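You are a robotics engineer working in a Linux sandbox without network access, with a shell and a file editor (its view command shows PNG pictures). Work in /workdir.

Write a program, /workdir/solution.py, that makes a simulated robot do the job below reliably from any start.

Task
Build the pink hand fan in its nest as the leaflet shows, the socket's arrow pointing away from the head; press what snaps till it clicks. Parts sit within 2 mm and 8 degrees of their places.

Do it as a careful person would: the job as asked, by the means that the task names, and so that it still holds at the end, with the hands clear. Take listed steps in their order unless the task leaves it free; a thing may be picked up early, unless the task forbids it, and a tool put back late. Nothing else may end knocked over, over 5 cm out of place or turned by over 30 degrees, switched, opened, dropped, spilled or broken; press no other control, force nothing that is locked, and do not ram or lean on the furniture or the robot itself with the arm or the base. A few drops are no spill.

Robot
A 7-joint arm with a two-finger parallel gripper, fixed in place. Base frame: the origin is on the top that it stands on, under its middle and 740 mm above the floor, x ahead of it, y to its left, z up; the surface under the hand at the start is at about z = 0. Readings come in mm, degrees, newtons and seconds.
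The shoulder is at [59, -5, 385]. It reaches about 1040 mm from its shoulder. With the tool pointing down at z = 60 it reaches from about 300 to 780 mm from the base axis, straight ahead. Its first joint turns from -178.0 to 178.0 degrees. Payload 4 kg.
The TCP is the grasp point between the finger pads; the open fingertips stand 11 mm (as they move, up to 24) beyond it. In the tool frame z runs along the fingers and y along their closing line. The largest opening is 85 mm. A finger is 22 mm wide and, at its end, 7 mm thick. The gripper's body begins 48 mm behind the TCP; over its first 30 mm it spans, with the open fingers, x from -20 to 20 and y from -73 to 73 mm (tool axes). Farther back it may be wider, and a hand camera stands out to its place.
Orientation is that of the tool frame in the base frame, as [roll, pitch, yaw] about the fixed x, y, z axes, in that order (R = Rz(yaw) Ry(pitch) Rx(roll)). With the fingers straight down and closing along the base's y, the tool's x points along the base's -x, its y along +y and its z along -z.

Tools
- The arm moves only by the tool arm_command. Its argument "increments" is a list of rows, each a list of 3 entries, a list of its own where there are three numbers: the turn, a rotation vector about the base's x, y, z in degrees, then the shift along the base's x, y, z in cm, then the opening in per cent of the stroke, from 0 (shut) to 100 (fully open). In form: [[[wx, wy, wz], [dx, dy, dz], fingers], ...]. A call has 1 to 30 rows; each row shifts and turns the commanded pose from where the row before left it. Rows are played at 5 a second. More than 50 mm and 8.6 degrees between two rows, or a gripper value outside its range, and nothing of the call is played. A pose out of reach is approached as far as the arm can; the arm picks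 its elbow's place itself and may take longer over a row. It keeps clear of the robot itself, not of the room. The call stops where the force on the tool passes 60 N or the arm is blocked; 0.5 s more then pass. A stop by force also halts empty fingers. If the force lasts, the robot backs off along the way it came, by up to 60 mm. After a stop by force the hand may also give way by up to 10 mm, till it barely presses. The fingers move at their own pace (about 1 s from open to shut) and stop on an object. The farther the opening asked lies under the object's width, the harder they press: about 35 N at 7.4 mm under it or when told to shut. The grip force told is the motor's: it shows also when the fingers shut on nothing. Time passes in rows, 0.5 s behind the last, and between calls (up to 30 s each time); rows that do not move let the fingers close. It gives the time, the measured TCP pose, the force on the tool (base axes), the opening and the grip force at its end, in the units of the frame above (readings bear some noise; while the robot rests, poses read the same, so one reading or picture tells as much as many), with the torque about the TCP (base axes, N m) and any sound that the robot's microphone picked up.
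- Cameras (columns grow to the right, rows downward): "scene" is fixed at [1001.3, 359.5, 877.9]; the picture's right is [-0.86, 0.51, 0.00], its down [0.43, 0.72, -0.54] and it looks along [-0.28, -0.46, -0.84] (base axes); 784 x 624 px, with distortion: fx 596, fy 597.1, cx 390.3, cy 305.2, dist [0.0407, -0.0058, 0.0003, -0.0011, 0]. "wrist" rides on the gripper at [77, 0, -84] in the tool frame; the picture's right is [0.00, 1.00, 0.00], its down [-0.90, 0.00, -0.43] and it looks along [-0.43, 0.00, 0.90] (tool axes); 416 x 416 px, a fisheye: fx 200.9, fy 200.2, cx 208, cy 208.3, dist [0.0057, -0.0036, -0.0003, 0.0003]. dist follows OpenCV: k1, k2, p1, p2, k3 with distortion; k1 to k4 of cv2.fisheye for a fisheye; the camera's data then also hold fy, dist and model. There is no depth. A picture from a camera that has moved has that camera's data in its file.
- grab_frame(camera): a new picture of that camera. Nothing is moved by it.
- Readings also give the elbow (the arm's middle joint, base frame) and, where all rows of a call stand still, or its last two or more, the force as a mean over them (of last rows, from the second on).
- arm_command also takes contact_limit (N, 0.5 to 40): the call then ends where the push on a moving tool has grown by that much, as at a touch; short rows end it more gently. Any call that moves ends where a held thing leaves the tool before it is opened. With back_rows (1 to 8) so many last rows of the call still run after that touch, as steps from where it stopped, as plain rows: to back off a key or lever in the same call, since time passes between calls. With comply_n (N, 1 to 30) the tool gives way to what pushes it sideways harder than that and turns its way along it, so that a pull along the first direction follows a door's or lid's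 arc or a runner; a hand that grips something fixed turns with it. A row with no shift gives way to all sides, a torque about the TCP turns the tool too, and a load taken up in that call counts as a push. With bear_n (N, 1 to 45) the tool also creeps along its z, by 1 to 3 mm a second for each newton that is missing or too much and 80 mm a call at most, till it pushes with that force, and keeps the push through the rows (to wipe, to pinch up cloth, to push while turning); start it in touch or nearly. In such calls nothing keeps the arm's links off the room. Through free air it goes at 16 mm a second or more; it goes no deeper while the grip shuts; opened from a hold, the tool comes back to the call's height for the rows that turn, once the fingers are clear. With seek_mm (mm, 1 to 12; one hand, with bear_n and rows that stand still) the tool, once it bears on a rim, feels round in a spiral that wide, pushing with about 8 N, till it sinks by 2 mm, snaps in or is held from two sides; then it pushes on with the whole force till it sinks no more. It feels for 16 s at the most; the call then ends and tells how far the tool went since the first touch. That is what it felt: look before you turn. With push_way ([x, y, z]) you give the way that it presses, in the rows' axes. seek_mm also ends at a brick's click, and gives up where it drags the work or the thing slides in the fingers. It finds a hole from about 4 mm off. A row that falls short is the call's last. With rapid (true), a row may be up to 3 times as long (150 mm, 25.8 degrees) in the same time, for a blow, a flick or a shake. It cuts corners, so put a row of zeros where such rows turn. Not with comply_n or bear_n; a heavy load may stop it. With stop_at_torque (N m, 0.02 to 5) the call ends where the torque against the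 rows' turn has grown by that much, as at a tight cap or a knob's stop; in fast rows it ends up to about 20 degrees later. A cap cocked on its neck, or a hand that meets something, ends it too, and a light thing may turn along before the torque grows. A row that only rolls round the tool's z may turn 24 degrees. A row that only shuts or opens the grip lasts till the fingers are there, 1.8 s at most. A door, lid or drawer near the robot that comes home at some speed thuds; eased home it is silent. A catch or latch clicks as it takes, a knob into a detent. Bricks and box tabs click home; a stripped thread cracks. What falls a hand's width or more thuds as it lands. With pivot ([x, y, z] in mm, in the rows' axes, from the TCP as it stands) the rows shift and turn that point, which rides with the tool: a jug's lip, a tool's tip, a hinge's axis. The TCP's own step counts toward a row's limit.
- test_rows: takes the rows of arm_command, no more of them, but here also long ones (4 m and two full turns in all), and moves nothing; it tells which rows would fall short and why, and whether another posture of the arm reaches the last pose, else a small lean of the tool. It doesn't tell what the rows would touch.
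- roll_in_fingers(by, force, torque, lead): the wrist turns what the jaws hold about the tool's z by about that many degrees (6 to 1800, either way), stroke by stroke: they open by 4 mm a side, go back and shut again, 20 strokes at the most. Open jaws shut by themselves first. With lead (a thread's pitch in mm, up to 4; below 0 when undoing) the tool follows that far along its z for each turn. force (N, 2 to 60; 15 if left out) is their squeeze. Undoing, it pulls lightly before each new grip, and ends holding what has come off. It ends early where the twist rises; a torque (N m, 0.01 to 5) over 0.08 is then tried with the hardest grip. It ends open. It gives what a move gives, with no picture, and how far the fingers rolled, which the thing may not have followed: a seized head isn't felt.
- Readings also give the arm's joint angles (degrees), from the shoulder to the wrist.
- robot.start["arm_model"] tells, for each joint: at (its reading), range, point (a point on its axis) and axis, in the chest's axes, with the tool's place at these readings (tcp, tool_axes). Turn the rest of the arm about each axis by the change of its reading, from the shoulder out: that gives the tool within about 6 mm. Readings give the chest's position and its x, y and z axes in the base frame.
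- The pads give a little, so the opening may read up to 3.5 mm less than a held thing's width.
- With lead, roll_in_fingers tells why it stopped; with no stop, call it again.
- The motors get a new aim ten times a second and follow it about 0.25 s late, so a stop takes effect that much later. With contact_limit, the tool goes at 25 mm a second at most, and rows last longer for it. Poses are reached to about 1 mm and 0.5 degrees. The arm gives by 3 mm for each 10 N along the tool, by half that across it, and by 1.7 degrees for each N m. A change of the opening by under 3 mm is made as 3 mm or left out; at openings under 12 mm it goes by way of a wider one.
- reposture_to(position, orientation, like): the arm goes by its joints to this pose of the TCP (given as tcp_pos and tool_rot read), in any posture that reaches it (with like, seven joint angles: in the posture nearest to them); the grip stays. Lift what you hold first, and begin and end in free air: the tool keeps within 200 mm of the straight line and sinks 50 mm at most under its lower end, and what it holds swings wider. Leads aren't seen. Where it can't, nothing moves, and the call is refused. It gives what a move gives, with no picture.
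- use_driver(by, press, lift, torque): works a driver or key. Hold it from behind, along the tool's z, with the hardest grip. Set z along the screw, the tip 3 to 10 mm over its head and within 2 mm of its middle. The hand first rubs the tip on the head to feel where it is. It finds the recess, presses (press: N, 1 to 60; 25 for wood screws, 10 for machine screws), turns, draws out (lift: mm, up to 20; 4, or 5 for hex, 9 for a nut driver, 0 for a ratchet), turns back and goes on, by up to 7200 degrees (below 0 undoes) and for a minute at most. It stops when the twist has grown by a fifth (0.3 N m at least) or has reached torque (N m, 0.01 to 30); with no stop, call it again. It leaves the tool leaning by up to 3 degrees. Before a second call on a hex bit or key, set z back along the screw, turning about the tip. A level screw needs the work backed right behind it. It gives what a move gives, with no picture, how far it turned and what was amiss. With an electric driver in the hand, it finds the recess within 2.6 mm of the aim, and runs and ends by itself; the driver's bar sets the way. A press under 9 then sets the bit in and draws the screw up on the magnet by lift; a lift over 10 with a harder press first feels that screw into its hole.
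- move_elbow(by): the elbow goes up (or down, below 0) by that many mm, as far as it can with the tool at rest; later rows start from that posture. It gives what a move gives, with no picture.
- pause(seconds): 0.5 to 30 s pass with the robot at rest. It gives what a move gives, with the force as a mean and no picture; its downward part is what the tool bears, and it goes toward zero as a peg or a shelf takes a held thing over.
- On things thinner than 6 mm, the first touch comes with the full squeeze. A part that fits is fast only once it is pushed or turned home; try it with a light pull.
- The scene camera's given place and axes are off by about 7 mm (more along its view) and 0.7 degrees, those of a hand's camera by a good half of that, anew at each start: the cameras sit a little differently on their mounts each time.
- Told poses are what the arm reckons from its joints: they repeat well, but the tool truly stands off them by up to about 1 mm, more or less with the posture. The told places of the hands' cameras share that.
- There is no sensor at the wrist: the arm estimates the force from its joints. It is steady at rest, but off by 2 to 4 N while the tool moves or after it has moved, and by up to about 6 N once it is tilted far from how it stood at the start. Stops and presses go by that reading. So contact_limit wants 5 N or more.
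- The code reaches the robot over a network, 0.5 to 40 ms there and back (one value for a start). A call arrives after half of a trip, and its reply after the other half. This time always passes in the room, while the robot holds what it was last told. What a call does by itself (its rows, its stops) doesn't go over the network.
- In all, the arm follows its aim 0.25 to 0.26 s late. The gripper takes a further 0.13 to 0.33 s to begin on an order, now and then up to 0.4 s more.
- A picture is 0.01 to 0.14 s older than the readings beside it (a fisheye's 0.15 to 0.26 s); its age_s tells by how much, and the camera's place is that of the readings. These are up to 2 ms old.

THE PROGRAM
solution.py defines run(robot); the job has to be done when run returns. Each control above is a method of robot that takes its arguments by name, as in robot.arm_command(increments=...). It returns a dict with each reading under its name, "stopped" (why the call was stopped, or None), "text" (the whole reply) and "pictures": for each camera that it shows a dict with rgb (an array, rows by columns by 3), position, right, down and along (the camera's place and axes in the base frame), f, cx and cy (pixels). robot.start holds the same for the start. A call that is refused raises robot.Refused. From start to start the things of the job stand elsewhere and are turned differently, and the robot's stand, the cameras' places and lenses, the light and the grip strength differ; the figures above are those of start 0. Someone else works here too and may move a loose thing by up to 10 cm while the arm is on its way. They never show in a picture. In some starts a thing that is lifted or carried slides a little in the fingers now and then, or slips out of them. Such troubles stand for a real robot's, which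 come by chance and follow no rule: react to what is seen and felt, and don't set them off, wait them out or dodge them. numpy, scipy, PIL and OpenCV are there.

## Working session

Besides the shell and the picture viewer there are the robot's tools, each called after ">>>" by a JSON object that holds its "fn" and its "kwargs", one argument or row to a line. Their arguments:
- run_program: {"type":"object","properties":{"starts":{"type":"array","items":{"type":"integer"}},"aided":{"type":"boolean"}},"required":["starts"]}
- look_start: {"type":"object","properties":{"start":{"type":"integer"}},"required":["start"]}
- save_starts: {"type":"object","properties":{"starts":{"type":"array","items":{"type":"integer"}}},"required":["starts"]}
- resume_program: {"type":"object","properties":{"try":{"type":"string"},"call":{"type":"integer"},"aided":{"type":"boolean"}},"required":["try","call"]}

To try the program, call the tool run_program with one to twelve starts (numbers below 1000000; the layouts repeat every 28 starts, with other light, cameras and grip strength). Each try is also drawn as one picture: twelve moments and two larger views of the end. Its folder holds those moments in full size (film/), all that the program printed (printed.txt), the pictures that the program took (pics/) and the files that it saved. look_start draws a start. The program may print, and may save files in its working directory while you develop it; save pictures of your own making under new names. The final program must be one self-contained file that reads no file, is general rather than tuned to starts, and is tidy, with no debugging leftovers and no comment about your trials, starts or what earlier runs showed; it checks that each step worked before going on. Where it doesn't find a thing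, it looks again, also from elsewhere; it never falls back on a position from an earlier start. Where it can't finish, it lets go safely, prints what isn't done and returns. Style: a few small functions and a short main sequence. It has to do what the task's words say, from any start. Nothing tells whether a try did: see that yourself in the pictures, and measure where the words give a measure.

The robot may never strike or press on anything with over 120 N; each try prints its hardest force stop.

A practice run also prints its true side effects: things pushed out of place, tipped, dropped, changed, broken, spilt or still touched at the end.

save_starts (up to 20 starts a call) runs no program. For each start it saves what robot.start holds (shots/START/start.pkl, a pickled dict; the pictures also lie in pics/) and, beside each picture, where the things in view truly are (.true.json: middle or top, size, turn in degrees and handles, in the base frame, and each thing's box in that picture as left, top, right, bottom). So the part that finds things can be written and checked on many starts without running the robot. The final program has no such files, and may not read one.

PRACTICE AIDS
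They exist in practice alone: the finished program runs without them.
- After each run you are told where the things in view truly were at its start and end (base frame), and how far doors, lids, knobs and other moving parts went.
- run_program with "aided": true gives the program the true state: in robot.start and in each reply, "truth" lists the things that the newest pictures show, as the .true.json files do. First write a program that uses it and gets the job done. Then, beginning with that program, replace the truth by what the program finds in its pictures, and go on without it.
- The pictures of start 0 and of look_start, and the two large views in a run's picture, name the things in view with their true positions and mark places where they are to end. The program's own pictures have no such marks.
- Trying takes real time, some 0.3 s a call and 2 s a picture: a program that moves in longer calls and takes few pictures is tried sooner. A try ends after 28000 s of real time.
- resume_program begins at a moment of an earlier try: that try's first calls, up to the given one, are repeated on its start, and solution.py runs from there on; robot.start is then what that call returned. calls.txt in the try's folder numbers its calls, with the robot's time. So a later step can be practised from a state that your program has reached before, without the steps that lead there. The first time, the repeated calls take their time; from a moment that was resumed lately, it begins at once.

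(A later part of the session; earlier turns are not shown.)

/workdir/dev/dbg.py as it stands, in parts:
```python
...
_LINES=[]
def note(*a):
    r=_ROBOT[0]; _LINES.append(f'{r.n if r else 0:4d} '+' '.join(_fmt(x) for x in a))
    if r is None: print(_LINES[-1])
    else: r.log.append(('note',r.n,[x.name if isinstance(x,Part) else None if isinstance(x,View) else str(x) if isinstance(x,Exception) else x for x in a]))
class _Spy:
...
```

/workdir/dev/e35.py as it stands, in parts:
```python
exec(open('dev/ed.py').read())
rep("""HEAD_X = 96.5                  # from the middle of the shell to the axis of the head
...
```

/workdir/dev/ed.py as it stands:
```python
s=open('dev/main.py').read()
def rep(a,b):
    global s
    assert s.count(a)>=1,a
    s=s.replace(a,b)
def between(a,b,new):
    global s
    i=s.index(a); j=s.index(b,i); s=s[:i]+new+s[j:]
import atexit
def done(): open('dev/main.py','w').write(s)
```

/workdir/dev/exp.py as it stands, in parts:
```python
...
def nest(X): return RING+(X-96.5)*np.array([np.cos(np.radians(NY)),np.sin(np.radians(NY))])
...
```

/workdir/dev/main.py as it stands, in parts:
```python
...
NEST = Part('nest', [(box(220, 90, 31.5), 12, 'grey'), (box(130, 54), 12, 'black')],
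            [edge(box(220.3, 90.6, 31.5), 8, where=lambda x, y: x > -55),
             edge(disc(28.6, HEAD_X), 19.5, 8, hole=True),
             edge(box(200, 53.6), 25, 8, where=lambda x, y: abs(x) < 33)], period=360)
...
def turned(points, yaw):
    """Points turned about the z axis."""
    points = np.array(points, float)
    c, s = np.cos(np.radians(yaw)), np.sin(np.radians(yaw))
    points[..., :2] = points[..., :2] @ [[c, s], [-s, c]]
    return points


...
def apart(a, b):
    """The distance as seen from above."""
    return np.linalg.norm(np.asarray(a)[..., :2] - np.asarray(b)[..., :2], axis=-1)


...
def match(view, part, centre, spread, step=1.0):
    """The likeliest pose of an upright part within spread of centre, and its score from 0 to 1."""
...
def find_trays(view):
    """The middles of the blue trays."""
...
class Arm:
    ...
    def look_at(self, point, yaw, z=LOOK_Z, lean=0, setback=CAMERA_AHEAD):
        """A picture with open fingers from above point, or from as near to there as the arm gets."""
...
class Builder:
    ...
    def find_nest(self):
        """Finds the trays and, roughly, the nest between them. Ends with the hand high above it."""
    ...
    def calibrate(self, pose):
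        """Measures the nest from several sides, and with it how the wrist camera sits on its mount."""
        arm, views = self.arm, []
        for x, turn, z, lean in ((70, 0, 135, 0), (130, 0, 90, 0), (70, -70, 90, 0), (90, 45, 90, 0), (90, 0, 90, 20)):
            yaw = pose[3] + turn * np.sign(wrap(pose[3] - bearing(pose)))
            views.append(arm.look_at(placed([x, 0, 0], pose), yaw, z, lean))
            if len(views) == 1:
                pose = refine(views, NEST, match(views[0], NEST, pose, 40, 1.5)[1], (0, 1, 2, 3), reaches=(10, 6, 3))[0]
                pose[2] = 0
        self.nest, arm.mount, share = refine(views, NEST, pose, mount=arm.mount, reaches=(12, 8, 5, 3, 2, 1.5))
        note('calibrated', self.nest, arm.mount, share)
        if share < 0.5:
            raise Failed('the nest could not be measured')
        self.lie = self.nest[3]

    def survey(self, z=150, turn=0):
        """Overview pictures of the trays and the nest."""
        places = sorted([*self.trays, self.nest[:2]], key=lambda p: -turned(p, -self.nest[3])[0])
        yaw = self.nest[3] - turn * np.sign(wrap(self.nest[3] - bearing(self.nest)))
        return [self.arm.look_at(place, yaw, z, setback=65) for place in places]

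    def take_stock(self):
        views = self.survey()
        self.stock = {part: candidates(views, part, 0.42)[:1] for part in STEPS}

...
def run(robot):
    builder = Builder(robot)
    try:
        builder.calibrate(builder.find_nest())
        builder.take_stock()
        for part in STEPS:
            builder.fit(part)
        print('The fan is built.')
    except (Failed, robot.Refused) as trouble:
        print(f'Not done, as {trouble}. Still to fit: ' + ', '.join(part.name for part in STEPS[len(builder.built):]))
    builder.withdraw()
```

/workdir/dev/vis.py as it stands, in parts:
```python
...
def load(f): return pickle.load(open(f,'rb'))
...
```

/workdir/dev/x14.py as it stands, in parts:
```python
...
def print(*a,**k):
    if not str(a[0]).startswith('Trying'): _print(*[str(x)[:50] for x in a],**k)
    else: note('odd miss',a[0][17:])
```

>>> {"fn": "run_program", "kwargs": {
  "starts": [179,180,181,182,183,184,185,186,187,188,189,190]
}}

```text
start 179: the program ran to its end; ended at 545 s after 307 calls; force stops 0; side effects: none; picture: runs/072_start179/film.png
truly, at the start (base frame, mm): ribbed handle shell middle [718.0, -269.0, 11.0], turned 90.0 degrees; charging socket block middle [719.0, -379.0, 14.0], turned 90.0 degrees; fan battery cell middle [559.0, 21.0, 9.0], turned 114.0 degrees; switch board middle [650.0, -224.0, 10.0], turned 90.0 degrees; head housing middle [765.0, 208.0, 31.0], turned 112.0 degrees; small motor middle [743.0, 301.0, 19.0], turned 112.0 degrees; front grille middle [649.0, 148.0, 8.0], turned 112.0 degrees; cell clip middle [650.0, -294.0, 11.0], turned 90.0 degrees; button cap middle [651.0, -364.0, 10.0], turned 90.0 degrees; loose impeller middle [688.0, 265.0, 12.0], turned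 112.0 degrees; display cap middle [708.0, 174.0, 8.0], turned 112.0 degrees; front ring middle [612.0, 230.0, 9.0], turned 112.0 degrees; handle cover middle [585.0, -294.0, 13.0], turned 90.0 degrees; hand fan leaflet middle [407.0, 41.0, 133.0], turned 88.0 degrees; handle parts tray middle [653.0, -294.0, 7.0], turned 90.0 degrees
truly, at the end (base frame, mm): ribbed handle shell middle [715.0, -63.0, 32.0], turned 90.0 degrees; head housing middle [715.0, 23.0, 35.0], turned 90.0 degrees; front grille middle [716.0, 33.0, 62.0], turned 89.0 degrees; button cap middle [716.0, -29.0, 47.0], turned 90.0 degrees; loose impeller middle [715.0, 33.0, 49.0], turned 91.0 degrees; display cap middle [716.0, 33.0, 65.0], turned 91.0 degrees; front ring middle [715.0, 33.0, 63.0], turned 91.0 degrees; handle cover middle [715.0, -63.0, 42.0], turned 90.0 degrees; handle parts tray middle [653.0, -294.0, 7.0], turned 90.0 degrees; hand fan leaflet middle [407.0, 41.0, 133.0], turned 88.0 degrees; head parts tray middle [692.0, 214.0, 7.0], turned 112.0 degrees
Trying again, as the battery cell could not be gripped.
The fan is built.

start 180: the program ran to its end; ended at 480 s after 277 calls; force stops 0; side effects: none; picture: runs/072_start180/film.png
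truly, at the start (base frame, mm): ribbed handle shell middle [738.0, -272.0, 11.0], turned 83.0 degrees; charging socket block middle [726.0, -381.0, 14.0], turned 83.0 degrees; fan battery cell middle [564.0, -44.0, 9.0], turned 73.0 degrees; switch board middle [676.0, -220.0, 10.0], turned 83.0 degrees; head housing middle [771.0, 242.0, 31.0], turned 99.0 degrees; small motor middle [770.0, 338.0, 19.0], turned 99.0 degrees; front grille middle [645.0, 208.0, 8.0], turned 99.0 degrees; cell clip middle [668.0, -289.0, 11.0], turned 83.0 degrees; button cap middle [660.0, -359.0, 10.0], turned 83.0 degrees; loose impeller middle [708.0, 314.0, 12.0], turned 99.0 degrees; display cap middle [708.0, 221.0, 8.0], turned 99.0 degrees; front ring middle [627.0, 297.0, 9.0], turned 99.0 degrees; handle cover middle [603.0, -282.0, 13.0], turned 83.0 degrees; boxed wrist strap middle [384.0, 296.0, 14.0], turned 90.0 degrees; boxed wrist strap middle [386.0, 347.0, 14.0], turned 89.0 degrees; boxed wrist strap middle [386.0, 399.0, 14.0], turned 88.0 degrees
truly, at the end (base frame, mm): ribbed handle shell middle [715.0, -63.0, 32.0], turned 90.0 degrees; head housing middle [715.0, 24.0, 35.0], turned 90.0 degrees; front grille middle [716.0, 33.0, 62.0], turned 89.0 degrees; button cap middle [716.0, -29.0, 47.0], turned 90.0 degrees; loose impeller middle [715.0, 33.0, 49.0], turned 90.0 degrees; display cap middle [716.0, 33.0, 65.0], turned 90.0 degrees; front ring middle [715.0, 33.0, 63.0], turned 90.0 degrees; handle cover middle [715.0, -63.0, 42.0], turned 90.0 degrees; handle parts tray middle [671.0, -289.0, 7.0], turned 83.0 degrees; hand fan leaflet middle [414.0, -61.0, 133.0], turned 86.0 degrees; head parts tray middle [701.0, 263.0, 7.0], turned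 99.0 degrees
The fan is built.

start 181: the program ran to its end; ended at 537 s after 308 calls; force stops 0; side effects: none; picture: runs/072_start181/film.png
truly, at the start (base frame, mm): ribbed handle shell middle [704.0, -220.0, 11.0], turned 92.0 degrees; charging socket block middle [708.0, -330.0, 14.0], turned 92.0 degrees; fan battery cell middle [562.0, -43.0, 12.0], turned 90.0 degrees; switch board middle [635.0, -177.0, 10.0], turned 92.0 degrees; head housing middle [706.0, 249.0, 31.0], turned 72.0 degrees; small motor middle [749.0, 334.0, 19.0], turned 72.0 degrees; front grille middle [578.0, 278.0, 8.0], turned 72.0 degrees; cell clip middle [637.0, -247.0, 11.0], turned 92.0 degrees; button cap middle [640.0, -317.0, 10.0], turned 92.0 degrees; loose impeller middle [683.0, 342.0, 12.0], turned 72.0 degrees; display cap middle [640.0, 259.0, 8.0], turned 72.0 degrees; front ring middle [603.0, 364.0, 9.0], turned 72.0 degrees; handle cover middle [572.0, -250.0, 13.0], turned 92.0 degrees; hand fan leaflet middle [383.0, 15.0, 133.0], turned 89.0 degrees; handle parts tray middle [640.0, -247.0, 7.0], turned 92.0 degrees
truly, at the end (base frame, mm): ribbed handle shell middle [666.0, -13.0, 32.0], turned 90.0 degrees; head housing middle [665.0, 74.0, 35.0], turned 90.0 degrees; front grille middle [666.0, 83.0, 62.0], turned 90.0 degrees; button cap middle [666.0, 22.0, 47.0], turned 116.0 degrees; loose impeller middle [665.0, 84.0, 49.0], turned 90.0 degrees; display cap middle [666.0, 83.0, 65.0], turned 90.0 degrees; front ring middle [665.0, 83.0, 63.0], turned 90.0 degrees; handle cover middle [666.0, -13.0, 42.0], turned 90.0 degrees; hand fan leaflet middle [383.0, 15.0, 133.0], turned 89.0 degrees; handle parts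 tray middle [640.0, -247.0, 7.0], turned 92.0 degrees; head parts tray middle [654.0, 300.0, 7.0], turned 72.0 degrees
Trying again, as the button cap could not be gripped.
The fan is built.

start 182: the program ran to its end; ended at 528 s after 299 calls; force stops 0; side effects: none; picture: runs/072_start182/film.png
truly, at the start (base frame, mm): ribbed handle shell middle [732.0, -326.0, 11.0], turned 90.0 degrees; charging socket block middle [731.0, -436.0, 14.0], turned 90.0 degrees; fan battery cell middle [612.0, -139.0, 12.0], turned 90.0 degrees; switch board middle [664.0, -280.0, 10.0], turned 90.0 degrees; head housing middle [763.0, 157.0, 31.0], turned 76.0 degrees; small motor middle [801.0, 245.0, 19.0], turned 76.0 degrees; front grille middle [634.0, 177.0, 8.0], turned 76.0 degrees; cell clip middle [664.0, -350.0, 11.0], turned 90.0 degrees; button cap middle [663.0, -420.0, 10.0], turned 90.0 degrees; loose impeller middle [735.0, 249.0, 12.0], turned 76.0 degrees; display cap middle [698.0, 163.0, 8.0], turned 76.0 degrees; front ring middle [654.0, 265.0, 9.0], turned 76.0 degrees; handle cover middle [599.0, -350.0, 13.0], turned 90.0 degrees; hand fan leaflet middle [398.0, -176.0, 133.0], turned 85.0 degrees; handle parts tray middle [667.0, -350.0, 7.0], turned 90.0 degrees
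truly, at the end (base frame, mm): ribbed handle shell middle [715.0, -113.0, 32.0], turned 90.0 degrees; head housing middle [715.0, -27.0, 35.0], turned 89.0 degrees; front grille middle [716.0, -18.0, 62.0], turned 90.0 degrees; button cap middle [716.0, -79.0, 47.0], turned 91.0 degrees; loose impeller middle [715.0, -17.0, 49.0], turned 90.0 degrees; display cap middle [716.0, -18.0, 65.0], turned 91.0 degrees; front ring middle [715.0, -17.0, 63.0], turned 90.0 degrees; handle cover middle [715.0, -113.0, 42.0], turned 90.0 degrees; handle parts tray middle [667.0, -350.0, 7.0], turned 90.0 degrees; hand fan leaflet middle [398.0, -176.0, 133.0], turned 85.0 degrees; head parts tray middle [709.0, 205.0, 7.0], turned 76.0 degrees
The fan is built.

start 183: the program ran to its end; ended at 507 s after 279 calls; force stops 0; side effects: none; picture: runs/072_start183/film.png
truly, at the start (base frame, mm): ribbed handle shell middle [708.0, -319.0, 11.0], turned 86.0 degrees; charging socket block middle [700.0, -429.0, 14.0], turned 86.0 degrees; fan battery cell middle [520.0, -33.0, 9.0], turned 77.0 degrees; switch board middle [643.0, -269.0, 10.0], turned 86.0 degrees; head housing middle [772.0, 187.0, 31.0], turned 108.0 degrees; small motor middle [756.0, 281.0, 19.0], turned 108.0 degrees; front grille middle [653.0, 134.0, 8.0], turned 108.0 degrees; cell clip middle [639.0, -339.0, 11.0], turned 86.0 degrees; button cap middle [634.0, -409.0, 10.0], turned 86.0 degrees; loose impeller middle [699.0, 248.0, 12.0], turned 108.0 degrees; display cap middle [714.0, 156.0, 8.0], turned 108.0 degrees; front ring middle [621.0, 218.0, 9.0], turned 108.0 degrees; handle cover middle [574.0, -335.0, 13.0], turned 86.0 degrees; hand fan leaflet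 middle [376.0, -17.0, 133.0], turned 87.0 degrees; head parts tray middle [700.0, 197.0, 7.0], turned 108.0 degrees; boxed wrist strap middle [334.0, 246.0, 14.0], turned 90.0 degrees
truly, at the end (base frame, mm): ribbed handle shell middle [665.0, -113.0, 32.0], turned 90.0 degrees; head housing middle [665.0, -27.0, 35.0], turned 90.0 degrees; front grille middle [665.0, -17.0, 62.0], turned 90.0 degrees; button cap middle [666.0, -78.0, 47.0], turned 89.0 degrees; loose impeller middle [665.0, -17.0, 49.0], turned 90.0 degrees; display cap middle [665.0, -17.0, 65.0], turned 90.0 degrees; front ring middle [665.0, -17.0, 63.0], turned 90.0 degrees; handle cover middle [665.0, -113.0, 42.0], turned 90.0 degrees; handle parts tray middle [641.0, -339.0, 7.0], turned 86.0 degrees; hand fan leaflet middle [376.0, -17.0, 133.0], turned 87.0 degrees; head parts tray middle [700.0, 197.0, 7.0], turned 108.0 degrees
The fan is built.

start 184: the program ran to its end; ended at 53 s after 23 calls; force stops 0; side effects: none; picture: runs/072_start184/film.png
truly, at the start (base frame, mm): ribbed handle shell middle [680.0, -223.0, 11.0], turned 90.0 degrees; charging socket block middle [680.0, -333.0, 14.0], turned 90.0 degrees; fan battery cell middle [585.0, 76.0, 9.0], turned 94.0 degrees; switch board middle [612.0, -178.0, 10.0], turned 90.0 degrees; head housing middle [775.0, 234.0, 31.0], turned 94.0 degrees; small motor middle [784.0, 329.0, 19.0], turned 94.0 degrees; front grille middle [646.0, 213.0, 8.0], turned 94.0 degrees; cell clip middle [612.0, -248.0, 11.0], turned 90.0 degrees; button cap middle [612.0, -318.0, 10.0], turned 90.0 degrees; loose impeller middle [720.0, 312.0, 12.0], turned 94.0 degrees; display cap middle [711.0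, 219.0, 8.0], turned 94.0 degrees; front ring middle [638.0, 303.0, 9.0], turned 94.0 degrees; handle cover middle [547.0, -248.0, 13.0], turned 90.0 degrees; handle parts tray middle [615.0, -248.0, 7.0], turned 90.0 degrees; hand fan leaflet middle [371.0, 60.0, 133.0], turned 93.0 degrees
truly, at the end (base frame, mm): ribbed handle shell middle [680.0, -223.0, 11.0], turned 90.0 degrees; charging socket block middle [680.0, -333.0, 14.0], turned 90.0 degrees; fan battery cell middle [585.0, 76.0, 9.0], turned 94.0 degrees; switch board middle [612.0, -178.0, 10.0], turned 90.0 degrees; head housing middle [775.0, 234.0, 31.0], turned 94.0 degrees; small motor middle [784.0, 329.0, 19.0], turned 94.0 degrees; front grille middle [646.0, 213.0, 8.0], turned 94.0 degrees; cell clip middle [612.0, -248.0, 11.0], turned 90.0 degrees; button cap middle [612.0, -318.0, 10.0], turned 90.0 degrees; loose impeller middle [720.0, 312.0, 12.0], turned 94.0 degrees; display cap middle [711.0, 219.0, 8.0], turned 94.0 degrees; front ring middle [638.0, 303.0, 9.0], turned 94.0 degrees; handle cover middle [547.0, -248.0, 13.0], turned 90.0 degrees; handle parts tray middle [615.0, -248.0, 7.0], turned 90.0 degrees
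Not done, as the hand did not get to where it should look from. Still to fit: handle shell, socket block, battery cell, cell clip, switch board, button cap, head housing, motor, impeller, front grille, display cap, front ring, handle cover

start 185: the program ran to its end; ended at 618 s after 344 calls; force stops 0; side effects: none; picture: runs/072_start185/film.png
truly, at the start (base frame, mm): ribbed handle shell middle [722.0, -367.0, 11.0], turned 88.0 degrees; charging socket block middle [718.0, -477.0, 14.0], turned 88.0 degrees; fan battery cell middle [578.0, -142.0, 9.0], turned 69.0 degrees; switch board middle [656.0, -319.0, 10.0], turned 88.0 degrees; head housing middle [762.0, 103.0, 31.0], turned 98.0 degrees; small motor middle [763.0, 198.0, 19.0], turned 98.0 degrees; front grille middle [635.0, 71.0, 8.0], turned 98.0 degrees; cell clip middle [653.0, -389.0, 11.0], turned 88.0 degrees; button cap middle [650.0, -459.0, 10.0], turned 88.0 degrees; loose impeller middle [700.0, 176.0, 12.0], turned 98.0 degrees; display cap middle [699.0, 83.0, 8.0], turned 98.0 degrees; front ring middle [619.0, 160.0, 9.0], turned 98.0 degrees; handle cover middle [588.0, -386.0, 13.0], turned 88.0 degrees; hand fan leaflet middle [386.0, -88.0, 133.0], turned 87.0 degrees; head parts tray middle [693.0, 125.0, 7.0], turned 98.0 degrees; boxed wrist strap middle [384.0, 196.0, 14.0], turned 90.0 degrees
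truly, at the end (base frame, mm): ribbed handle shell middle [715.0, -163.0, 32.0], turned 90.0 degrees; head housing middle [715.0, -76.0, 35.0], turned 89.0 degrees; front grille middle [716.0, -67.0, 62.0], turned -91.0 degrees; button cap middle [715.0, -129.0, 47.0], turned 89.0 degrees; loose impeller middle [716.0, -67.0, 49.0], turned 89.0 degrees; display cap middle [716.0, -67.0, 66.0], turned 99.0 degrees; front ring middle [716.0, -67.0, 63.0], turned 98.0 degrees; handle cover middle [715.0, -163.0, 42.0], turned 90.0 degrees; handle parts tray middle [656.0, -389.0, 7.0], turned 88.0 degrees; hand fan leaflet middle [386.0, -88.0, 133.0], turned 87.0 degrees; head parts tray middle [693.0, 125.0, 7.0], turned 98.0 degrees
Trying again, as the front grille was lost on its way.
Trying again, as the front grille was not in its place.
The fan is built.

start 186: the program ran to its end; ended at 505 s after 290 calls; force stops 0; side effects: none; picture: runs/072_start186/film.png
truly, at the start (base frame, mm): ribbed handle shell middle [699.0, -370.0, 11.0], turned 92.0 degrees; charging socket block middle [703.0, -480.0, 14.0], turned 92.0 degrees; fan battery cell middle [568.0, -101.0, 9.0], turned 102.0 degrees; switch board middle [630.0, -327.0, 10.0], turned 92.0 degrees; head housing middle [703.0, 95.0, 31.0], turned 60.0 degrees; small motor middle [763.0, 170.0, 19.0], turned 60.0 degrees; front grille middle [584.0, 149.0, 8.0], turned 60.0 degrees; cell clip middle [632.0, -397.0, 11.0], turned 92.0 degrees; button cap middle [634.0, -467.0, 10.0], turned 92.0 degrees; loose impeller middle [700.0, 191.0, 12.0], turned 60.0 degrees; display cap middle [642.0, 118.0, 8.0], turned 60.0 degrees; front ring middle [626.0, 228.0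, 9.0], turned 60.0 degrees; handle cover middle [567.0, -399.0, 13.0], turned 92.0 degrees; hand fan leaflet middle [363.0, -93.0, 133.0], turned 95.0 degrees; boxed wrist strap middle [334.0, 196.0, 14.0], turned 90.0 degrees; boxed wrist strap middle [336.0, 247.0, 14.0], turned 89.0 degrees
truly, at the end (base frame, mm): ribbed handle shell middle [666.0, -163.0, 32.0], turned 90.0 degrees; head housing middle [665.0, -76.0, 35.0], turned 90.0 degrees; front grille middle [666.0, -67.0, 62.0], turned 90.0 degrees; button cap middle [665.0, -128.0, 47.0], turned 91.0 degrees; loose impeller middle [665.0, -67.0, 49.0], turned 89.0 degrees; display cap middle [666.0, -67.0, 65.0], turned 90.0 degrees; front ring middle [665.0, -67.0, 63.0], turned 90.0 degrees; handle cover middle [666.0, -163.0, 42.0], turned 90.0 degrees; handle parts tray middle [635.0, -397.0, 7.0], turned 92.0 degrees; hand fan leaflet middle [363.0, -93.0, 133.0], turned 95.0 degrees; head parts tray middle [663.0, 156.0, 7.0], turned 60.0 degrees
The fan is built.

start 187: the program ran to its end; ended at 455 s after 265 calls; force stops 0; side effects: none; picture: runs/072_start187/film.png
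truly, at the start (base frame, mm): ribbed handle shell middle [702.0, -218.0, 11.0], turned 89.0 degrees; charging socket block middle [699.0, -328.0, 14.0], turned 89.0 degrees; fan battery cell middle [547.0, 69.0, 9.0], turned 100.0 degrees; switch board middle [635.0, -171.0, 10.0], turned 89.0 degrees; head housing middle [720.0, 276.0, 31.0], turned 118.0 degrees; small motor middle [689.0, 366.0, 19.0], turned 118.0 degrees; front grille middle [612.0, 203.0, 8.0], turned 118.0 degrees; cell clip middle [633.0, -241.0, 11.0], turned 89.0 degrees; button cap middle [631.0, -311.0, 10.0], turned 89.0 degrees; loose impeller middle [638.0, 324.0, 12.0], turned 118.0 degrees; display cap middle [668.0, 236.0, 8.0], turned 118.0 degrees; front ring middle [567.0, 282.0, 9.0], turned 118.0 degrees; handle cover middle [568.0, -240.0, 13.0], turned 89.0 degrees; hand fan leaflet middle [367.0, -92.0, 133.0], turned 95.0 degrees
truly, at the end (base frame, mm): ribbed handle shell middle [666.0, -13.0, 32.0], turned 90.0 degrees; head housing middle [665.0, 74.0, 35.0], turned 90.0 degrees; front grille middle [665.0, 82.0, 62.0], turned 90.0 degrees; button cap middle [666.0, 22.0, 47.0], turned 91.0 degrees; loose impeller middle [665.0, 84.0, 49.0], turned 90.0 degrees; display cap middle [665.0, 82.0, 65.0], turned 90.0 degrees; front ring middle [665.0, 83.0, 63.0], turned 90.0 degrees; handle cover middle [666.0, -13.0, 42.0], turned 90.0 degrees; handle parts tray middle [636.0, -241.0, 7.0], turned 89.0 degrees; hand fan leaflet middle [367.0, -92.0, 133.0], turned 95.0 degrees; head parts tray middle [648.0, 274.0, 7.0], turned 118.0 degrees
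The fan is built.

start 188: the program ran to its end; ended at 478 s after 282 calls; force stops 0; side effects: none; picture: runs/072_start188/film.png
truly, at the start (base frame, mm): ribbed handle shell middle [701.0, -218.0, 11.0], turned 87.0 degrees; charging socket block middle [696.0, -328.0, 14.0], turned 87.0 degrees; fan battery cell middle [541.0, 41.0, 9.0], turned 94.0 degrees; switch board middle [636.0, -169.0, 10.0], turned 87.0 degrees; head housing middle [757.0, 236.0, 31.0], turned 63.0 degrees; small motor middle [813.0, 314.0, 19.0], turned 63.0 degrees; front grille middle [635.0, 284.0, 8.0], turned 63.0 degrees; cell clip middle [632.0, -239.0, 11.0], turned 87.0 degrees; button cap middle [629.0, -309.0, 10.0], turned 87.0 degrees; loose impeller middle [749.0, 332.0, 12.0], turned 63.0 degrees; display cap middle [694.0, 256.0, 8.0], turned 63.0 degrees; front ring middle [673.0, 366.0, 9.0], turned 63.0 degrees; handle cover middle [567.0, -236.0, 13.0], turned 87.0 degrees; hand fan leaflet middle [337.0, -45.0, 133.0], turned 91.0 degrees; head parts tray middle [714.0, 295.0, 7.0], turned 63.0 degrees; boxed wrist strap middle [334.0, 346.0, 14.0], turned 90.0 degrees
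truly, at the end (base frame, mm): ribbed handle shell middle [665.0, -13.0, 32.0], turned 90.0 degrees; head housing middle [665.0, 74.0, 35.0], turned 90.0 degrees; front grille middle [665.0, 84.0, 62.0], turned 90.0 degrees; button cap middle [665.0, 21.0, 47.0], turned 88.0 degrees; loose impeller middle [665.0, 84.0, 49.0], turned 90.0 degrees; display cap middle [665.0, 84.0, 65.0], turned 91.0 degrees; front ring middle [665.0, 84.0, 63.0], turned 90.0 degrees; handle cover middle [665.0, -13.0, 42.0], turned 90.0 degrees; handle parts tray middle [635.0, -240.0, 7.0], turned 87.0 degrees; hand fan leaflet middle [337.0, -45.0, 133.0], turned 91.0 degrees; head parts tray middle [714.0, 295.0, 7.0], turned 63.0 degrees
Trying again, as the switch board was lost on its way.
The fan is built.

start 189: the program ran to its end; ended at 458 s after 277 calls; force stops 0; side effects: none; picture: runs/072_start189/film.png
truly, at the start (base frame, mm): ribbed handle shell middle [683.0, -272.0, 11.0], turned 91.0 degrees; charging socket block middle [685.0, -382.0, 14.0], turned 91.0 degrees; fan battery cell middle [560.0, -12.0, 9.0], turned 72.0 degrees; switch board middle [614.0, -228.0, 10.0], turned 91.0 degrees; head housing middle [676.0, 192.0, 31.0], turned 99.0 degrees; small motor middle [676.0, 288.0, 19.0], turned 99.0 degrees; front grille middle [550.0, 160.0, 8.0], turned 99.0 degrees; cell clip middle [615.0, -298.0, 11.0], turned 91.0 degrees; button cap middle [617.0, -368.0, 10.0], turned 91.0 degrees; loose impeller middle [614.0, 265.0, 12.0], turned 99.0 degrees; display cap middle [614.0, 172.0, 8.0], turned 99.0 degrees; front ring middle [533.0, 248.0, 9.0], turned 99.0 degrees; handle cover middle [550.0, -299.0, 13.0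], turned 91.0 degrees; head parts tray middle [607.0, 214.0, 7.0], turned 99.0 degrees; hand fan leaflet middle [368.0, -165.0, 133.0], turned 85.0 degrees; boxed wrist strap middle [334.0, 296.0, 14.0], turned 90.0 degrees
truly, at the end (base frame, mm): ribbed handle shell middle [665.0, -63.0, 32.0], turned 90.0 degrees; head housing middle [665.0, 23.0, 35.0], turned 90.0 degrees; front grille middle [664.0, 32.0, 62.0], turned 88.0 degrees; button cap middle [665.0, -29.0, 47.0], turned 90.0 degrees; loose impeller middle [665.0, 33.0, 49.0], turned 90.0 degrees; display cap middle [664.0, 32.0, 65.0], turned 99.0 degrees; front ring middle [665.0, 32.0, 63.0], turned 90.0 degrees; handle cover middle [665.0, -63.0, 42.0], turned 90.0 degrees; handle parts tray middle [618.0, -298.0, 7.0], turned 91.0 degrees; hand fan leaflet middle [368.0, -165.0, 133.0], turned 85.0 degrees; head parts tray middle [607.0, 214.0, 7.0], turned 99.0 degrees
Trying again, as the front grille was lost on its way.
The fan is built.

start 190: the program ran to its end; ended at 455 s after 260 calls; force stops 0; side effects: none; picture: runs/072_start190/film.png
truly, at the start (base frame, mm): ribbed handle shell middle [628.0, -324.0, 11.0], turned 85.0 degrees; charging socket block middle [618.0, -433.0, 14.0], turned 85.0 degrees; fan battery cell middle [517.0, -23.0, 9.0], turned 79.0 degrees; switch board middle [564.0, -273.0, 10.0], turned 85.0 degrees; head housing middle [663.0, 156.0, 31.0], turned 63.0 degrees; small motor middle [719.0, 234.0, 19.0], turned 63.0 degrees; front grille middle [541.0, 204.0, 8.0], turned 63.0 degrees; cell clip middle [558.0, -342.0, 11.0], turned 85.0 degrees; button cap middle [551.0, -412.0, 10.0], turned 85.0 degrees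; loose impeller middle [655.0, 252.0, 12.0], turned 63.0 degrees; display cap middle [600.0, 176.0, 8.0], turned 63.0 degrees; front ring middle [579.0, 286.0, 9.0], turned 63.0 degrees; handle cover middle [493.0, -336.0, 13.0], turned 85.0 degrees; hand fan leaflet middle [288.0, -92.0, 133.0], turned 93.0 degrees; handle parts tray middle [561.0, -343.0, 7.0], turned 85.0 degrees
truly, at the end (base frame, mm): ribbed handle shell middle [615.0, -113.0, 32.0], turned 90.0 degrees; head housing middle [615.0, -27.0, 35.0], turned 89.0 degrees; front grille middle [616.0, -18.0, 62.0], turned 89.0 degrees; button cap middle [615.0, -79.0, 47.0], turned 90.0 degrees; loose impeller middle [615.0, -17.0, 49.0], turned 91.0 degrees; display cap middle [616.0, -18.0, 65.0], turned 89.0 degrees; front ring middle [615.0, -17.0, 63.0], turned 89.0 degrees; handle cover middle [615.0, -113.0, 42.0], turned 90.0 degrees; handle parts tray middle [561.0, -343.0, 7.0], turned 85.0 degrees; hand fan leaflet middle [288.0, -92.0, 133.0], turned 93.0 degrees; head parts tray middle [620.0, 215.0, 7.0], turned 63.0 degrees
The fan is built.
```

```bash
cd /workdir && python3 dev/summ.py 072 20 | grep -v "it sank and bears\|handle cover \["; cat runs/072_start184/log.txt; python3 - <<'EOF'
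import pickle,numpy as np
L=pickle.load(open('runs/072_start184/log.pkl','rb'))
for l in L:
    if l[0]!='note' and l[0]!='grab_frame': print(l[1],l[0],len(l[2].get('increments',[])),l[3]['tcp_pos'],l[3]['tool_rot'],l[3]['joint angles'],l[3]['stopped'])
print([l[3]['text'] for l in L if l[0]!='note' and 'out of reach' in l[3]['text']][:3])
EOF
```

```text
== runs/072_start179 grasps 17 cpu 30 Trying again, as the battery cell could not be gripped.
The fan is bui
   79 odd grasp battery cell [-0.25 0.10 -0.15] 0.00
   84 odd nest battery cell 8
   86 fit battery cell 0.00 [559.5 -14.10 0.00 100.0]
   88 fit battery cell 0.00 [558.8 -13.10 0.00 100.0]
   273 odd dabbed front ring [0.00 0.00] [-0.19 -0.01 2.90]
   275 odd dabbed front ring [-1.30 0.00] [-1.49 -0.11 3.50]
   277 odd dabbed front ring [1.30 0.00] [1.11 -1.41 3.60]
   279 odd dabbed front ring [0.00 -1.20] [0.61 -1.51 3.60]
   281 odd dabbed front ring [0.00 1.20] [0.01 0.69 0.60]
== runs/072_start180 grasps 15 cpu 30 The fan is built.

== runs/072_start181 grasps 18 cpu 32 Trying again, as the button cap could not be gripped.
The fan is built
   131 odd grasp button cap [-0.44 0.07 -0.02] 0.00
   136 odd nest button cap 23
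   138 fit button cap 0.00 [616.1 -295.8 0.00 0.00]
   140 fit button cap 0.00 [640.6 -293.4 0.00 0.00]
== runs/072_start182 grasps 16 cpu 30 The fan is built.
   264 touch front ring [0.01 -0.45 2.70]
   266 odd dabbed front ring [0.00 0.00] [0.01 -0.55 2.70]
   268 odd dabbed front ring [-1.30 0.00] [-1.39 -0.55 2.80]
   270 odd dabbed front ring [1.30 0.00] [0.91 -0.55 3.50]
   272 odd dabbed front ring [0.00 -1.20] [-0.19 -2.05 3.40]
   274 odd dabbed front ring [0.00 1.20] [-0.29 0.65 0.30]
== runs/072_start183 grasps 15 cpu 31 The fan is built.
== runs/072_start184 grasps 0 cpu 2 Not done, as the hand did not get to where it should look from. Still 
   18 STOP stopped in row 11: the arm was blocked (forearm on something outside); the commanded pose is now the measured one
   18 odd unwind False
   22 STOP stopped in row 12: the arm was blocked; the commanded pose is now the measured one
== runs/072_start185 grasps 19 cpu 35 Trying again, as the front grille was lost on its way.
Trying again, a
   76 fit battery cell 0.00 [542.8 -107.6 0.00 160.0]
   239 STOP stopped in row 10: the held thing left the tool; the commanded pose is now the measured one
   243 odd nest front grille 62 [100.6 -2.37]
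   243 odd lies [97.24 -1.77 36.00 8.46] [45.99 44.94] 63.50
   246 pressed front grille 2.33
   247 odd take out front grille 2.33
   261 odd nest front grille 14
   263 odd strays front grille [625.8 -126.1 0.00 91.09 49.16 49.18] [626.0 -125.8 0.00 98.59 52.00 52.00]
   306 pressed display cap 1.28
== runs/072_start186 grasps 16 cpu 30 The fan is built.
   33 odd sought handle shell [1.83 0.21 -0.50]
== runs/072_start187 grasps 14 cpu 29 The fan is built.

== runs/072_start188 grasps 15 cpu 29 Trying again, as the switch board was lost on its way.
The fan is buil
   103 STOP stopped in row 11: the held thing left the tool; the commanded pose is now the measured one
   107 odd nest switch board 32 [34.05 -0.19]
   107 odd lies [33.84 -0.24 12.70 -3.55] [30.45 34.96] 39.50
   138 touch head housing [-0.57 -1.43 7.50]
   142 odd twisted head housing [0.63 0.46 -0.10] -1.11
== runs/072_start189 grasps 15 cpu 30 Trying again, as the front grille was lost on its way.
The fan is buil
   37 pressed handle shell 1.62
   200 STOP stopped in row 5: the held thing left the tool; the commanded pose is now the measured one
   204 odd nest front grille 5
== runs/072_start190 grasps 13 cpu 29 The fan is built.
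   116 fit button cap 0.00 [698.7 251.7 0.00 0.00]
   0 nest [705.1 232.5 608.0 -298.0] 0.61 [665.6 -44.75 0.00 90.00]
  13 calibrated [665.1 -13.80 0.00 90.01] [0.22 -0.28 -0.09 3.28 4.47 4.26] 0.98
  18 STOP stopped in row 11: the arm was blocked (forearm on something outside); the commanded pose is now the measured one
  18 odd unwind False
  22 STOP stopped in row 12: the arm was blocked; the commanded pose is now the measured one
cpu 2
1 arm_command 2 [349.2, -299.6, 369.9] [-179.9, 0.0, 180.0] [-43.6, 16.6, 3.4, 93.6, -1.0, 69.8, -132.8] None
2 arm_command 11 [665.5, -43.6, 369.7] [179.9, 0.0, -138.2] [-8.3, 44.8, -10.7, 46.8, 7.4, 89.0, -137.7] None
3 reposture_to 0 [665.6, -43.7, 369.3] [-179.9, 0.1, 89.8] [-1.0, 44.1, 8.3, 47.4, -5.7, 88.8, 96.9] None
4 arm_command 11 [665.8, -51.5, 135.4] [-180.0, -0.2, 90.3] [-1.8, 55.7, 6.8, 68.6, -7.0, 56.0, 99.8] None
6 arm_command 9 [662.7, 43.8, 89.6] [-180.0, -0.2, 90.3] [6.8, 59.3, 5.8, 70.4, -6.7, 50.6, 90.7] None
8 arm_command 14 [590.7, 35.1, 90.0] [-179.9, 0.0, 19.9] [16.6, 53.6, 22.2, 89.1, -26.8, 42.7, 37.2] None
10 arm_command 20 [717.1, 27.1, 90.2] [179.9, -0.1, 134.9] [1.0, 66.2, -3.2, 53.5, 3.1, 60.4, 131.2] None
12 arm_command 11 [662.6, 4.6, 91.0] [-180.0, 20.0, 90.0] [19.8, 62.8, 20.1, 68.5, 2.5, 53.7, 78.7] None
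14 arm_command 11 [704.9, 167.6, 150.0] [179.8, 0.2, 90.1] [18.5, 62.8, 11.0, 49.5, -10.2, 68.3, 80.4] None
16 arm_command 11 [664.5, -78.8, 149.9] [179.9, 0.2, 90.1] [-3.1, 54.7, 9.0, 68.0, -8.4, 57.8, 103.0] None
18 arm_command 12 [610.2, -347.0, 150.2] [-179.6, 0.0, 90.5] [-29.5, 60.6, 7.0, 54.3, -6.5, 65.7, 126.2] stopped in row 11: the arm was blocked (forearm on something outside); the commanded pose is now the measured one
19 arm_command 6 [610.9, -346.4, 368.1] [179.8, -0.3, 90.4] [-31.1, 53.7, 5.8, 28.3, -5.1, 98.2, 124.2] None
20 arm_command 8 [665.6, -44.0, 369.8] [179.9, 0.0, 118.4] [-4.2, 44.0, 0.4, 47.5, -0.3, 88.4, 122.8] None
21 reposture_to 0 [665.9, -44.1, 369.9] [180.0, -0.1, 90.1] [-1.5, 44.1, 7.6, 47.2, -5.4, 88.9, 97.1] None
22 arm_command 19 [611.0, -347.0, 369.7] [-179.8, 0.0, 90.4] [-31.0, 54.1, 5.9, 27.0, -4.8, 99.2, 124.1] stopped in row 12: the arm was blocked; the commanded pose is now the measured one
23 arm_command 5 [612.3, -345.5, 200.0] [-179.8, -0.3, 90.6] [-30.6, 57.6, 4.3, 51.1, -4.0, 71.8, 124.7] None
[]
```

View /workdir/runs/072_start184/film.png

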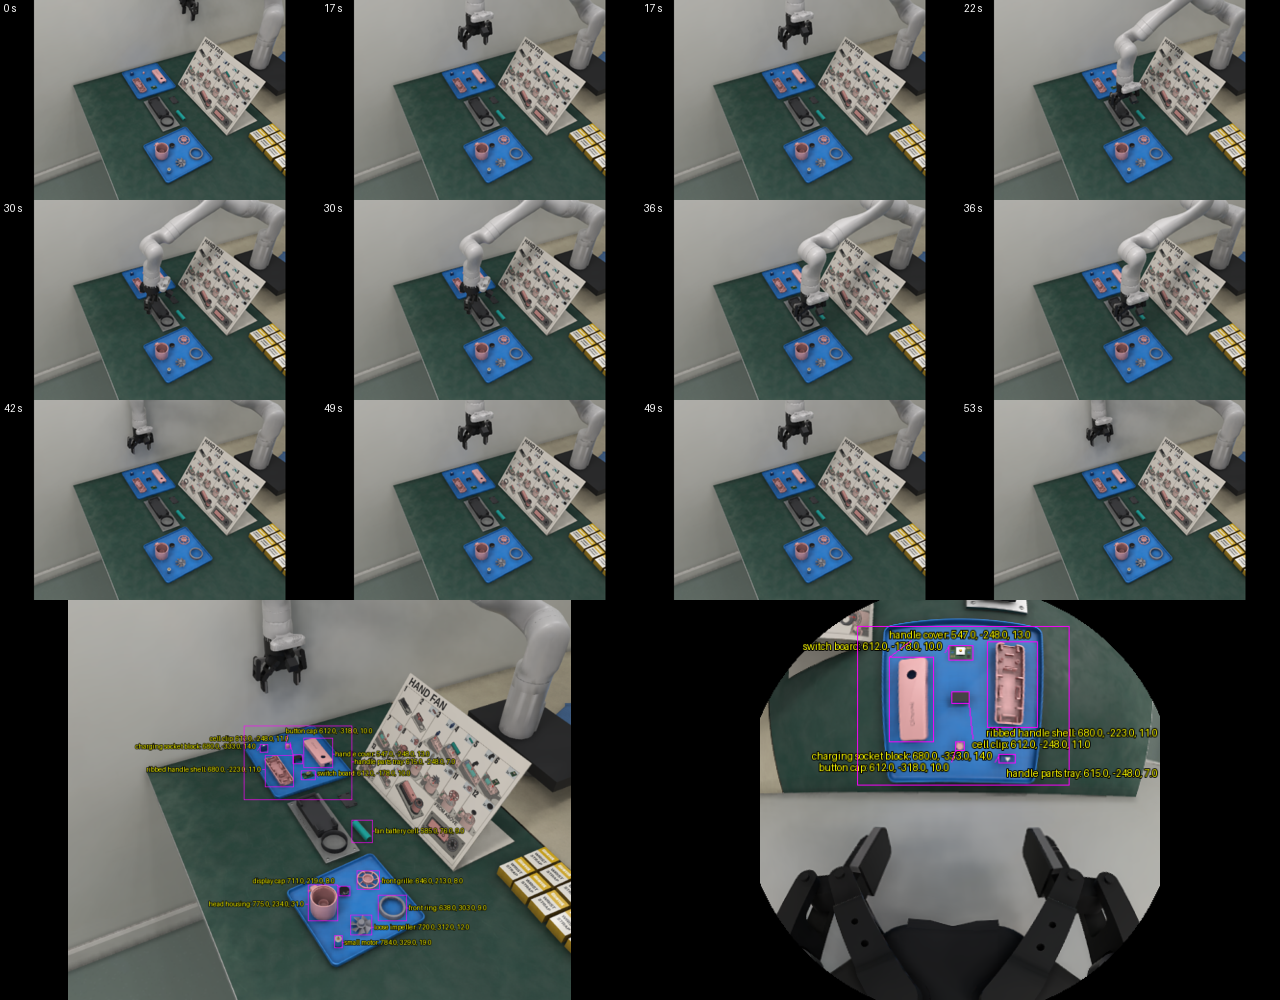

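```bash
cd /workdir && cat dev/ds.py; ls runs/072_start184 runs/072_start184/pics | head -40; python3 - <<'EOF'
import glob,re,numpy as np
for f in sorted(glob.glob('runs/0[567]*/log.txt')):
    L=open(f).read().split('\n')
    try:
        a=[l for l in L if ' nest [' in l][-1]; b=[l for l in L if 'calibrated' in l][0]
    except IndexError: continue
    A=[float(x) for x in re.findall(r'-?\d+\.\d+',a)]; B=[float(x) for x in re.findall(r'-?\d+\.\d+',b)]
    e=np.array(A[5:7])-B[:2]
    if np.hypot(*e)>18: print(f,a,np.round(e))
EOF
```

```text
exec(open("dev/slide.py").read().split("\nif __na"+"me__")[0])
def note(*a): pass
def dataset(pattern,tag):
    for run in sorted(glob.glob(f'runs/{pattern}*')):
        if not os.path.exists(run+'/log.pkl'): continue
        P=pics(run); g=view(P[0]).gains
        for o in tagged(P,tag):
            n=[n for n in o['notes'] if n[0]==tag][0]; part=BY[n[1]]; t=things(o).get(NAMES[part])
            tp=None
            if t:
                tp=np.array([*t['centre'],t['yaw']],float)
                if part is HOUSING: tp[:2]+=turned([10,0],tp[3])
            yield run[5:],o,n,part,tp,(lambda o=o,g=g:view(o,g))
def residuals(v,part,p):
    out=[]
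    for k,rows in enumerate(part.edges):
        own,px,ac=measure_edge(v,rows,p,2.5)
        if not len(own): out.append([np.nan]*4); continue
        P=placed(own,p); r=((px-v.project(P))*ac).sum(1)
        i=np.argmin(np.linalg.norm(own[:,None,:2]-rows[None,:,:2],axis=-1),1); n=np.c_[turned(rows[i,2:4],p[3]),0*r]
        g=((v.project(P+n)-v.project(P))*ac).sum(1)
        q=np.round(np.arctan2(rows[i,3],rows[i,2])/(np.pi/2))%4
        out.append([np.median((r/g)[q==j]) if (q==j).any() else np.nan for j in range(4)])
    return out
def overlay(v,part,p,half=22,k=6):
    c=v.project(p[:3]+[0,0,part.height/2]); x0,y0=c-half
    M=np.array([[k,0,-x0*k],[0,k,-y0*k]]); im=cv2.warpAffine(v.rgb.clip(0,255).astype(np.uint8),M,(2*half*k,)*2,flags=cv2.INTER_CUBIC)
    for rows in part.edges:
        for q in v.project(edge_points(v,rows,p)[0]): cv2.circle(im,tuple(np.int32((q-[x0,y0])*k)),1,(255,255,0),-1)
    return im
runs/072_start184:
calls.txt
film
film.png
log.pkl
log.txt
pics
printed.txt
solution.py

runs/072_start184/pics:
000_scene.json
000_scene.png
000_wrist.json
000_wrist.png
006_wrist.json
006_wrist.png
009_wrist.json
009_wrist.png
011_wrist.json
011_wrist.png
014_wrist.json
014_wrist.png
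016_wrist.json
016_wrist.png
019_wrist.json
019_wrist.png
021_wrist.json
021_wrist.png
runs/050_start76/log.txt    0 nest [705.0 301.7 623.8 -224.0] 0.65 [661.4 5.88 0.00 90.00] [-3. 19.]
runs/051_start117/log.txt    0 nest [614.0 198.0 630.0 -320.0] 0.59 [682.0 -91.00 0.00 90.00] [16. 23.]
runs/051_start86/log.txt    0 nest [632.2 270.8 640.6 -287.3] 0.71 [627.4 -47.23 0.00 90.00] [12. 15.]
runs/053_start129/log.txt    0 nest [687.4 100.2 647.2 -421.7] 0.58 [718.3 -181.7 0.00 90.00] [  4. -18.]
runs/053_start130/log.txt    0 nest [658.0 160.6 631.7 -386.5] 0.61 [668.9 -143.0 0.00 90.00] [ 4. 20.]
runs/054_start136/log.txt    0 nest [660.0 270.0 624.0 -282.0] 0.56 [636.0 -42.00 0.00 90.00] [21. 20.]
runs/054_start139/log.txt    0 nest [640.0 214.0 557.8 -332.8] 0.62 [625.9 -95.39 0.00 90.00] [11. 18.]
runs/055_start139/log.txt    0 nest [640.0 214.0 557.8 -332.8] 0.62 [625.9 -95.39 0.00 90.00] [11. 18.]
runs/057_start152/log.txt    0 nest [670.6 262.1 635.1 -308.9] 0.53 [691.9 -56.41 0.00 90.00] [-23.   6.]
runs/057_start157/log.txt    0 nest [704.1 100.7 661.3 -420.5] 0.75 [724.7 -183.9 0.00 90.00] [ 10. -21.]
runs/058_start147/log.txt    0 nest [583.2 292.5 608.3 -244.2] 0.68 [658.8 6.13 0.00 90.00] [-6. 21.]
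runs/058_start154/log.txt    0 nest [717.6 213.8 674.0 -332.3] 0.54 [731.8 -86.27 0.00 90.00] [18. 27.]
runs/058_start157/log.txt    0 nest [704.1 100.7 661.3 -420.5] 0.75 [724.7 -183.9 0.00 90.00] [ 10. -21.]
runs/059_start147/log.txt    0 nest [583.2 292.5 608.3 -244.2] 0.68 [658.8 6.13 0.00 90.00] [-6. 21.]
runs/060_start130/log.txt    0 nest [658.0 160.6 631.7 -386.5] 0.61 [668.9 -143.0 0.00 90.00] [ 4. 20.]
runs/065_start159/log.txt    0 nest [661.2 267.8 660.0 -240.0] 0.70 [684.6 -4.10 0.00 90.00] [21.  9.]
runs/065_start163/log.txt    0 nest [709.5 301.6 629.3 -229.3] 0.74 [678.4 0.15 0.00 90.00] [14. 13.]
runs/065_start167/log.txt    0 nest [641.0 185.7 560.0 -372.0] 0.64 [630.5 -132.2 0.00 90.00] [ 16. -19.]
runs/065_start168/log.txt    0 nest [724.1 179.2 640.0 -372.4] 0.70 [685.1 -129.6 0.00 90.00] [ 21. -16.]
runs/071_start159/log.txt    0 nest [661.2 267.8 660.0 -240.0] 0.70 [684.6 -4.10 0.00 90.00] [20.  9.]
runs/071_start167/log.txt    0 nest [641.0 185.7 560.0 -372.0] 0.64 [630.5 -132.2 0.00 90.00] [ 15. -19.]
runs/071_start170/log.txt    0 nest [616.3 239.9 626.0 -330.0] 0.72 [612.1 -84.03 0.00 90.00] [ -2. -21.]
runs/072_start179/log.txt    0 nest [677.6 223.2 642.0 -284.0] 0.68 [707.8 -45.42 0.00 90.00] [-8. 18.]
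runs/072_start180/log.txt    0 nest [675.7 272.1 638.6 -283.6] 0.71 [690.1 -50.72 0.00 90.00] [-25.  12.]
runs/072_start184/log.txt    0 nest [705.1 232.5 608.0 -298.0] 0.61 [665.6 -44.75 0.00 90.00] [  0. -31.]
runs/072_start189/log.txt    0 nest [612.2 217.1 630.0 -284.0] 0.66 [678.1 -45.45 0.00 90.00] [12. 19.]
```

```bash
cd /workdir && cat > dev/e36.py <<'EOF'
exec(open('dev/ed.py').read())
rep("match(views[0], NEST, pose, 40, 1.5)[1]","match(views[0], NEST, pose, 60, 1.5)[1]")
rep("""    def survey(self, z=150, turn=0):
""","""    def measure_trays(self):
        \"\"\"Corrects the trays' places from high above the nest, as the scene camera is too rough beside a wall.\"\"\"
        seen = find_trays(self.arm.look_at(self.nest, self.nest[3], 320, setback=0))
        shifted = self.trays + self.nest[:2] - self.arm.home[:2]
        note('trays', self.trays, shifted, seen)
        self.trays = [next((place for place in seen if apart(place, tray) < 70), tray) for tray in shifted]

    def survey(self, z=150, turn=0):
""")
rep("""        builder.take_stock()
""","""        builder.measure_trays()
        builder.take_stock()
""")
done()
EOF
python3 dev/e36.py && cat > dev/x18.py <<'EOF'


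def run(robot):
    r=_ROBOT[0]=_Spy(robot); b=Builder(r)
    b.calibrate(b.find_nest()); rough=np.array(b.trays); b.measure_trays()
    T=[np.array(t['centre'][:2]) for t in (lambda t:t['things'] if isinstance(t,dict) else t)(b.arm.reading['truth']) if 'parts tray' in t['name']]
    for ro,tr in zip(rough,b.trays):
        t=min(T,key=lambda t:apart(t,tr)); print('x',round(turned(t-b.nest[:2],-b.nest[3])[0]),'rough',np.round(turned(ro-t,-b.nest[3])),'new',np.round(turned(tr-t,-b.nest[3])))
    print(_LINES[-1])
EOF
cat dev/main.py dev/dbg.py dev/x18.py > solution.py
```

```text
(no output)
```

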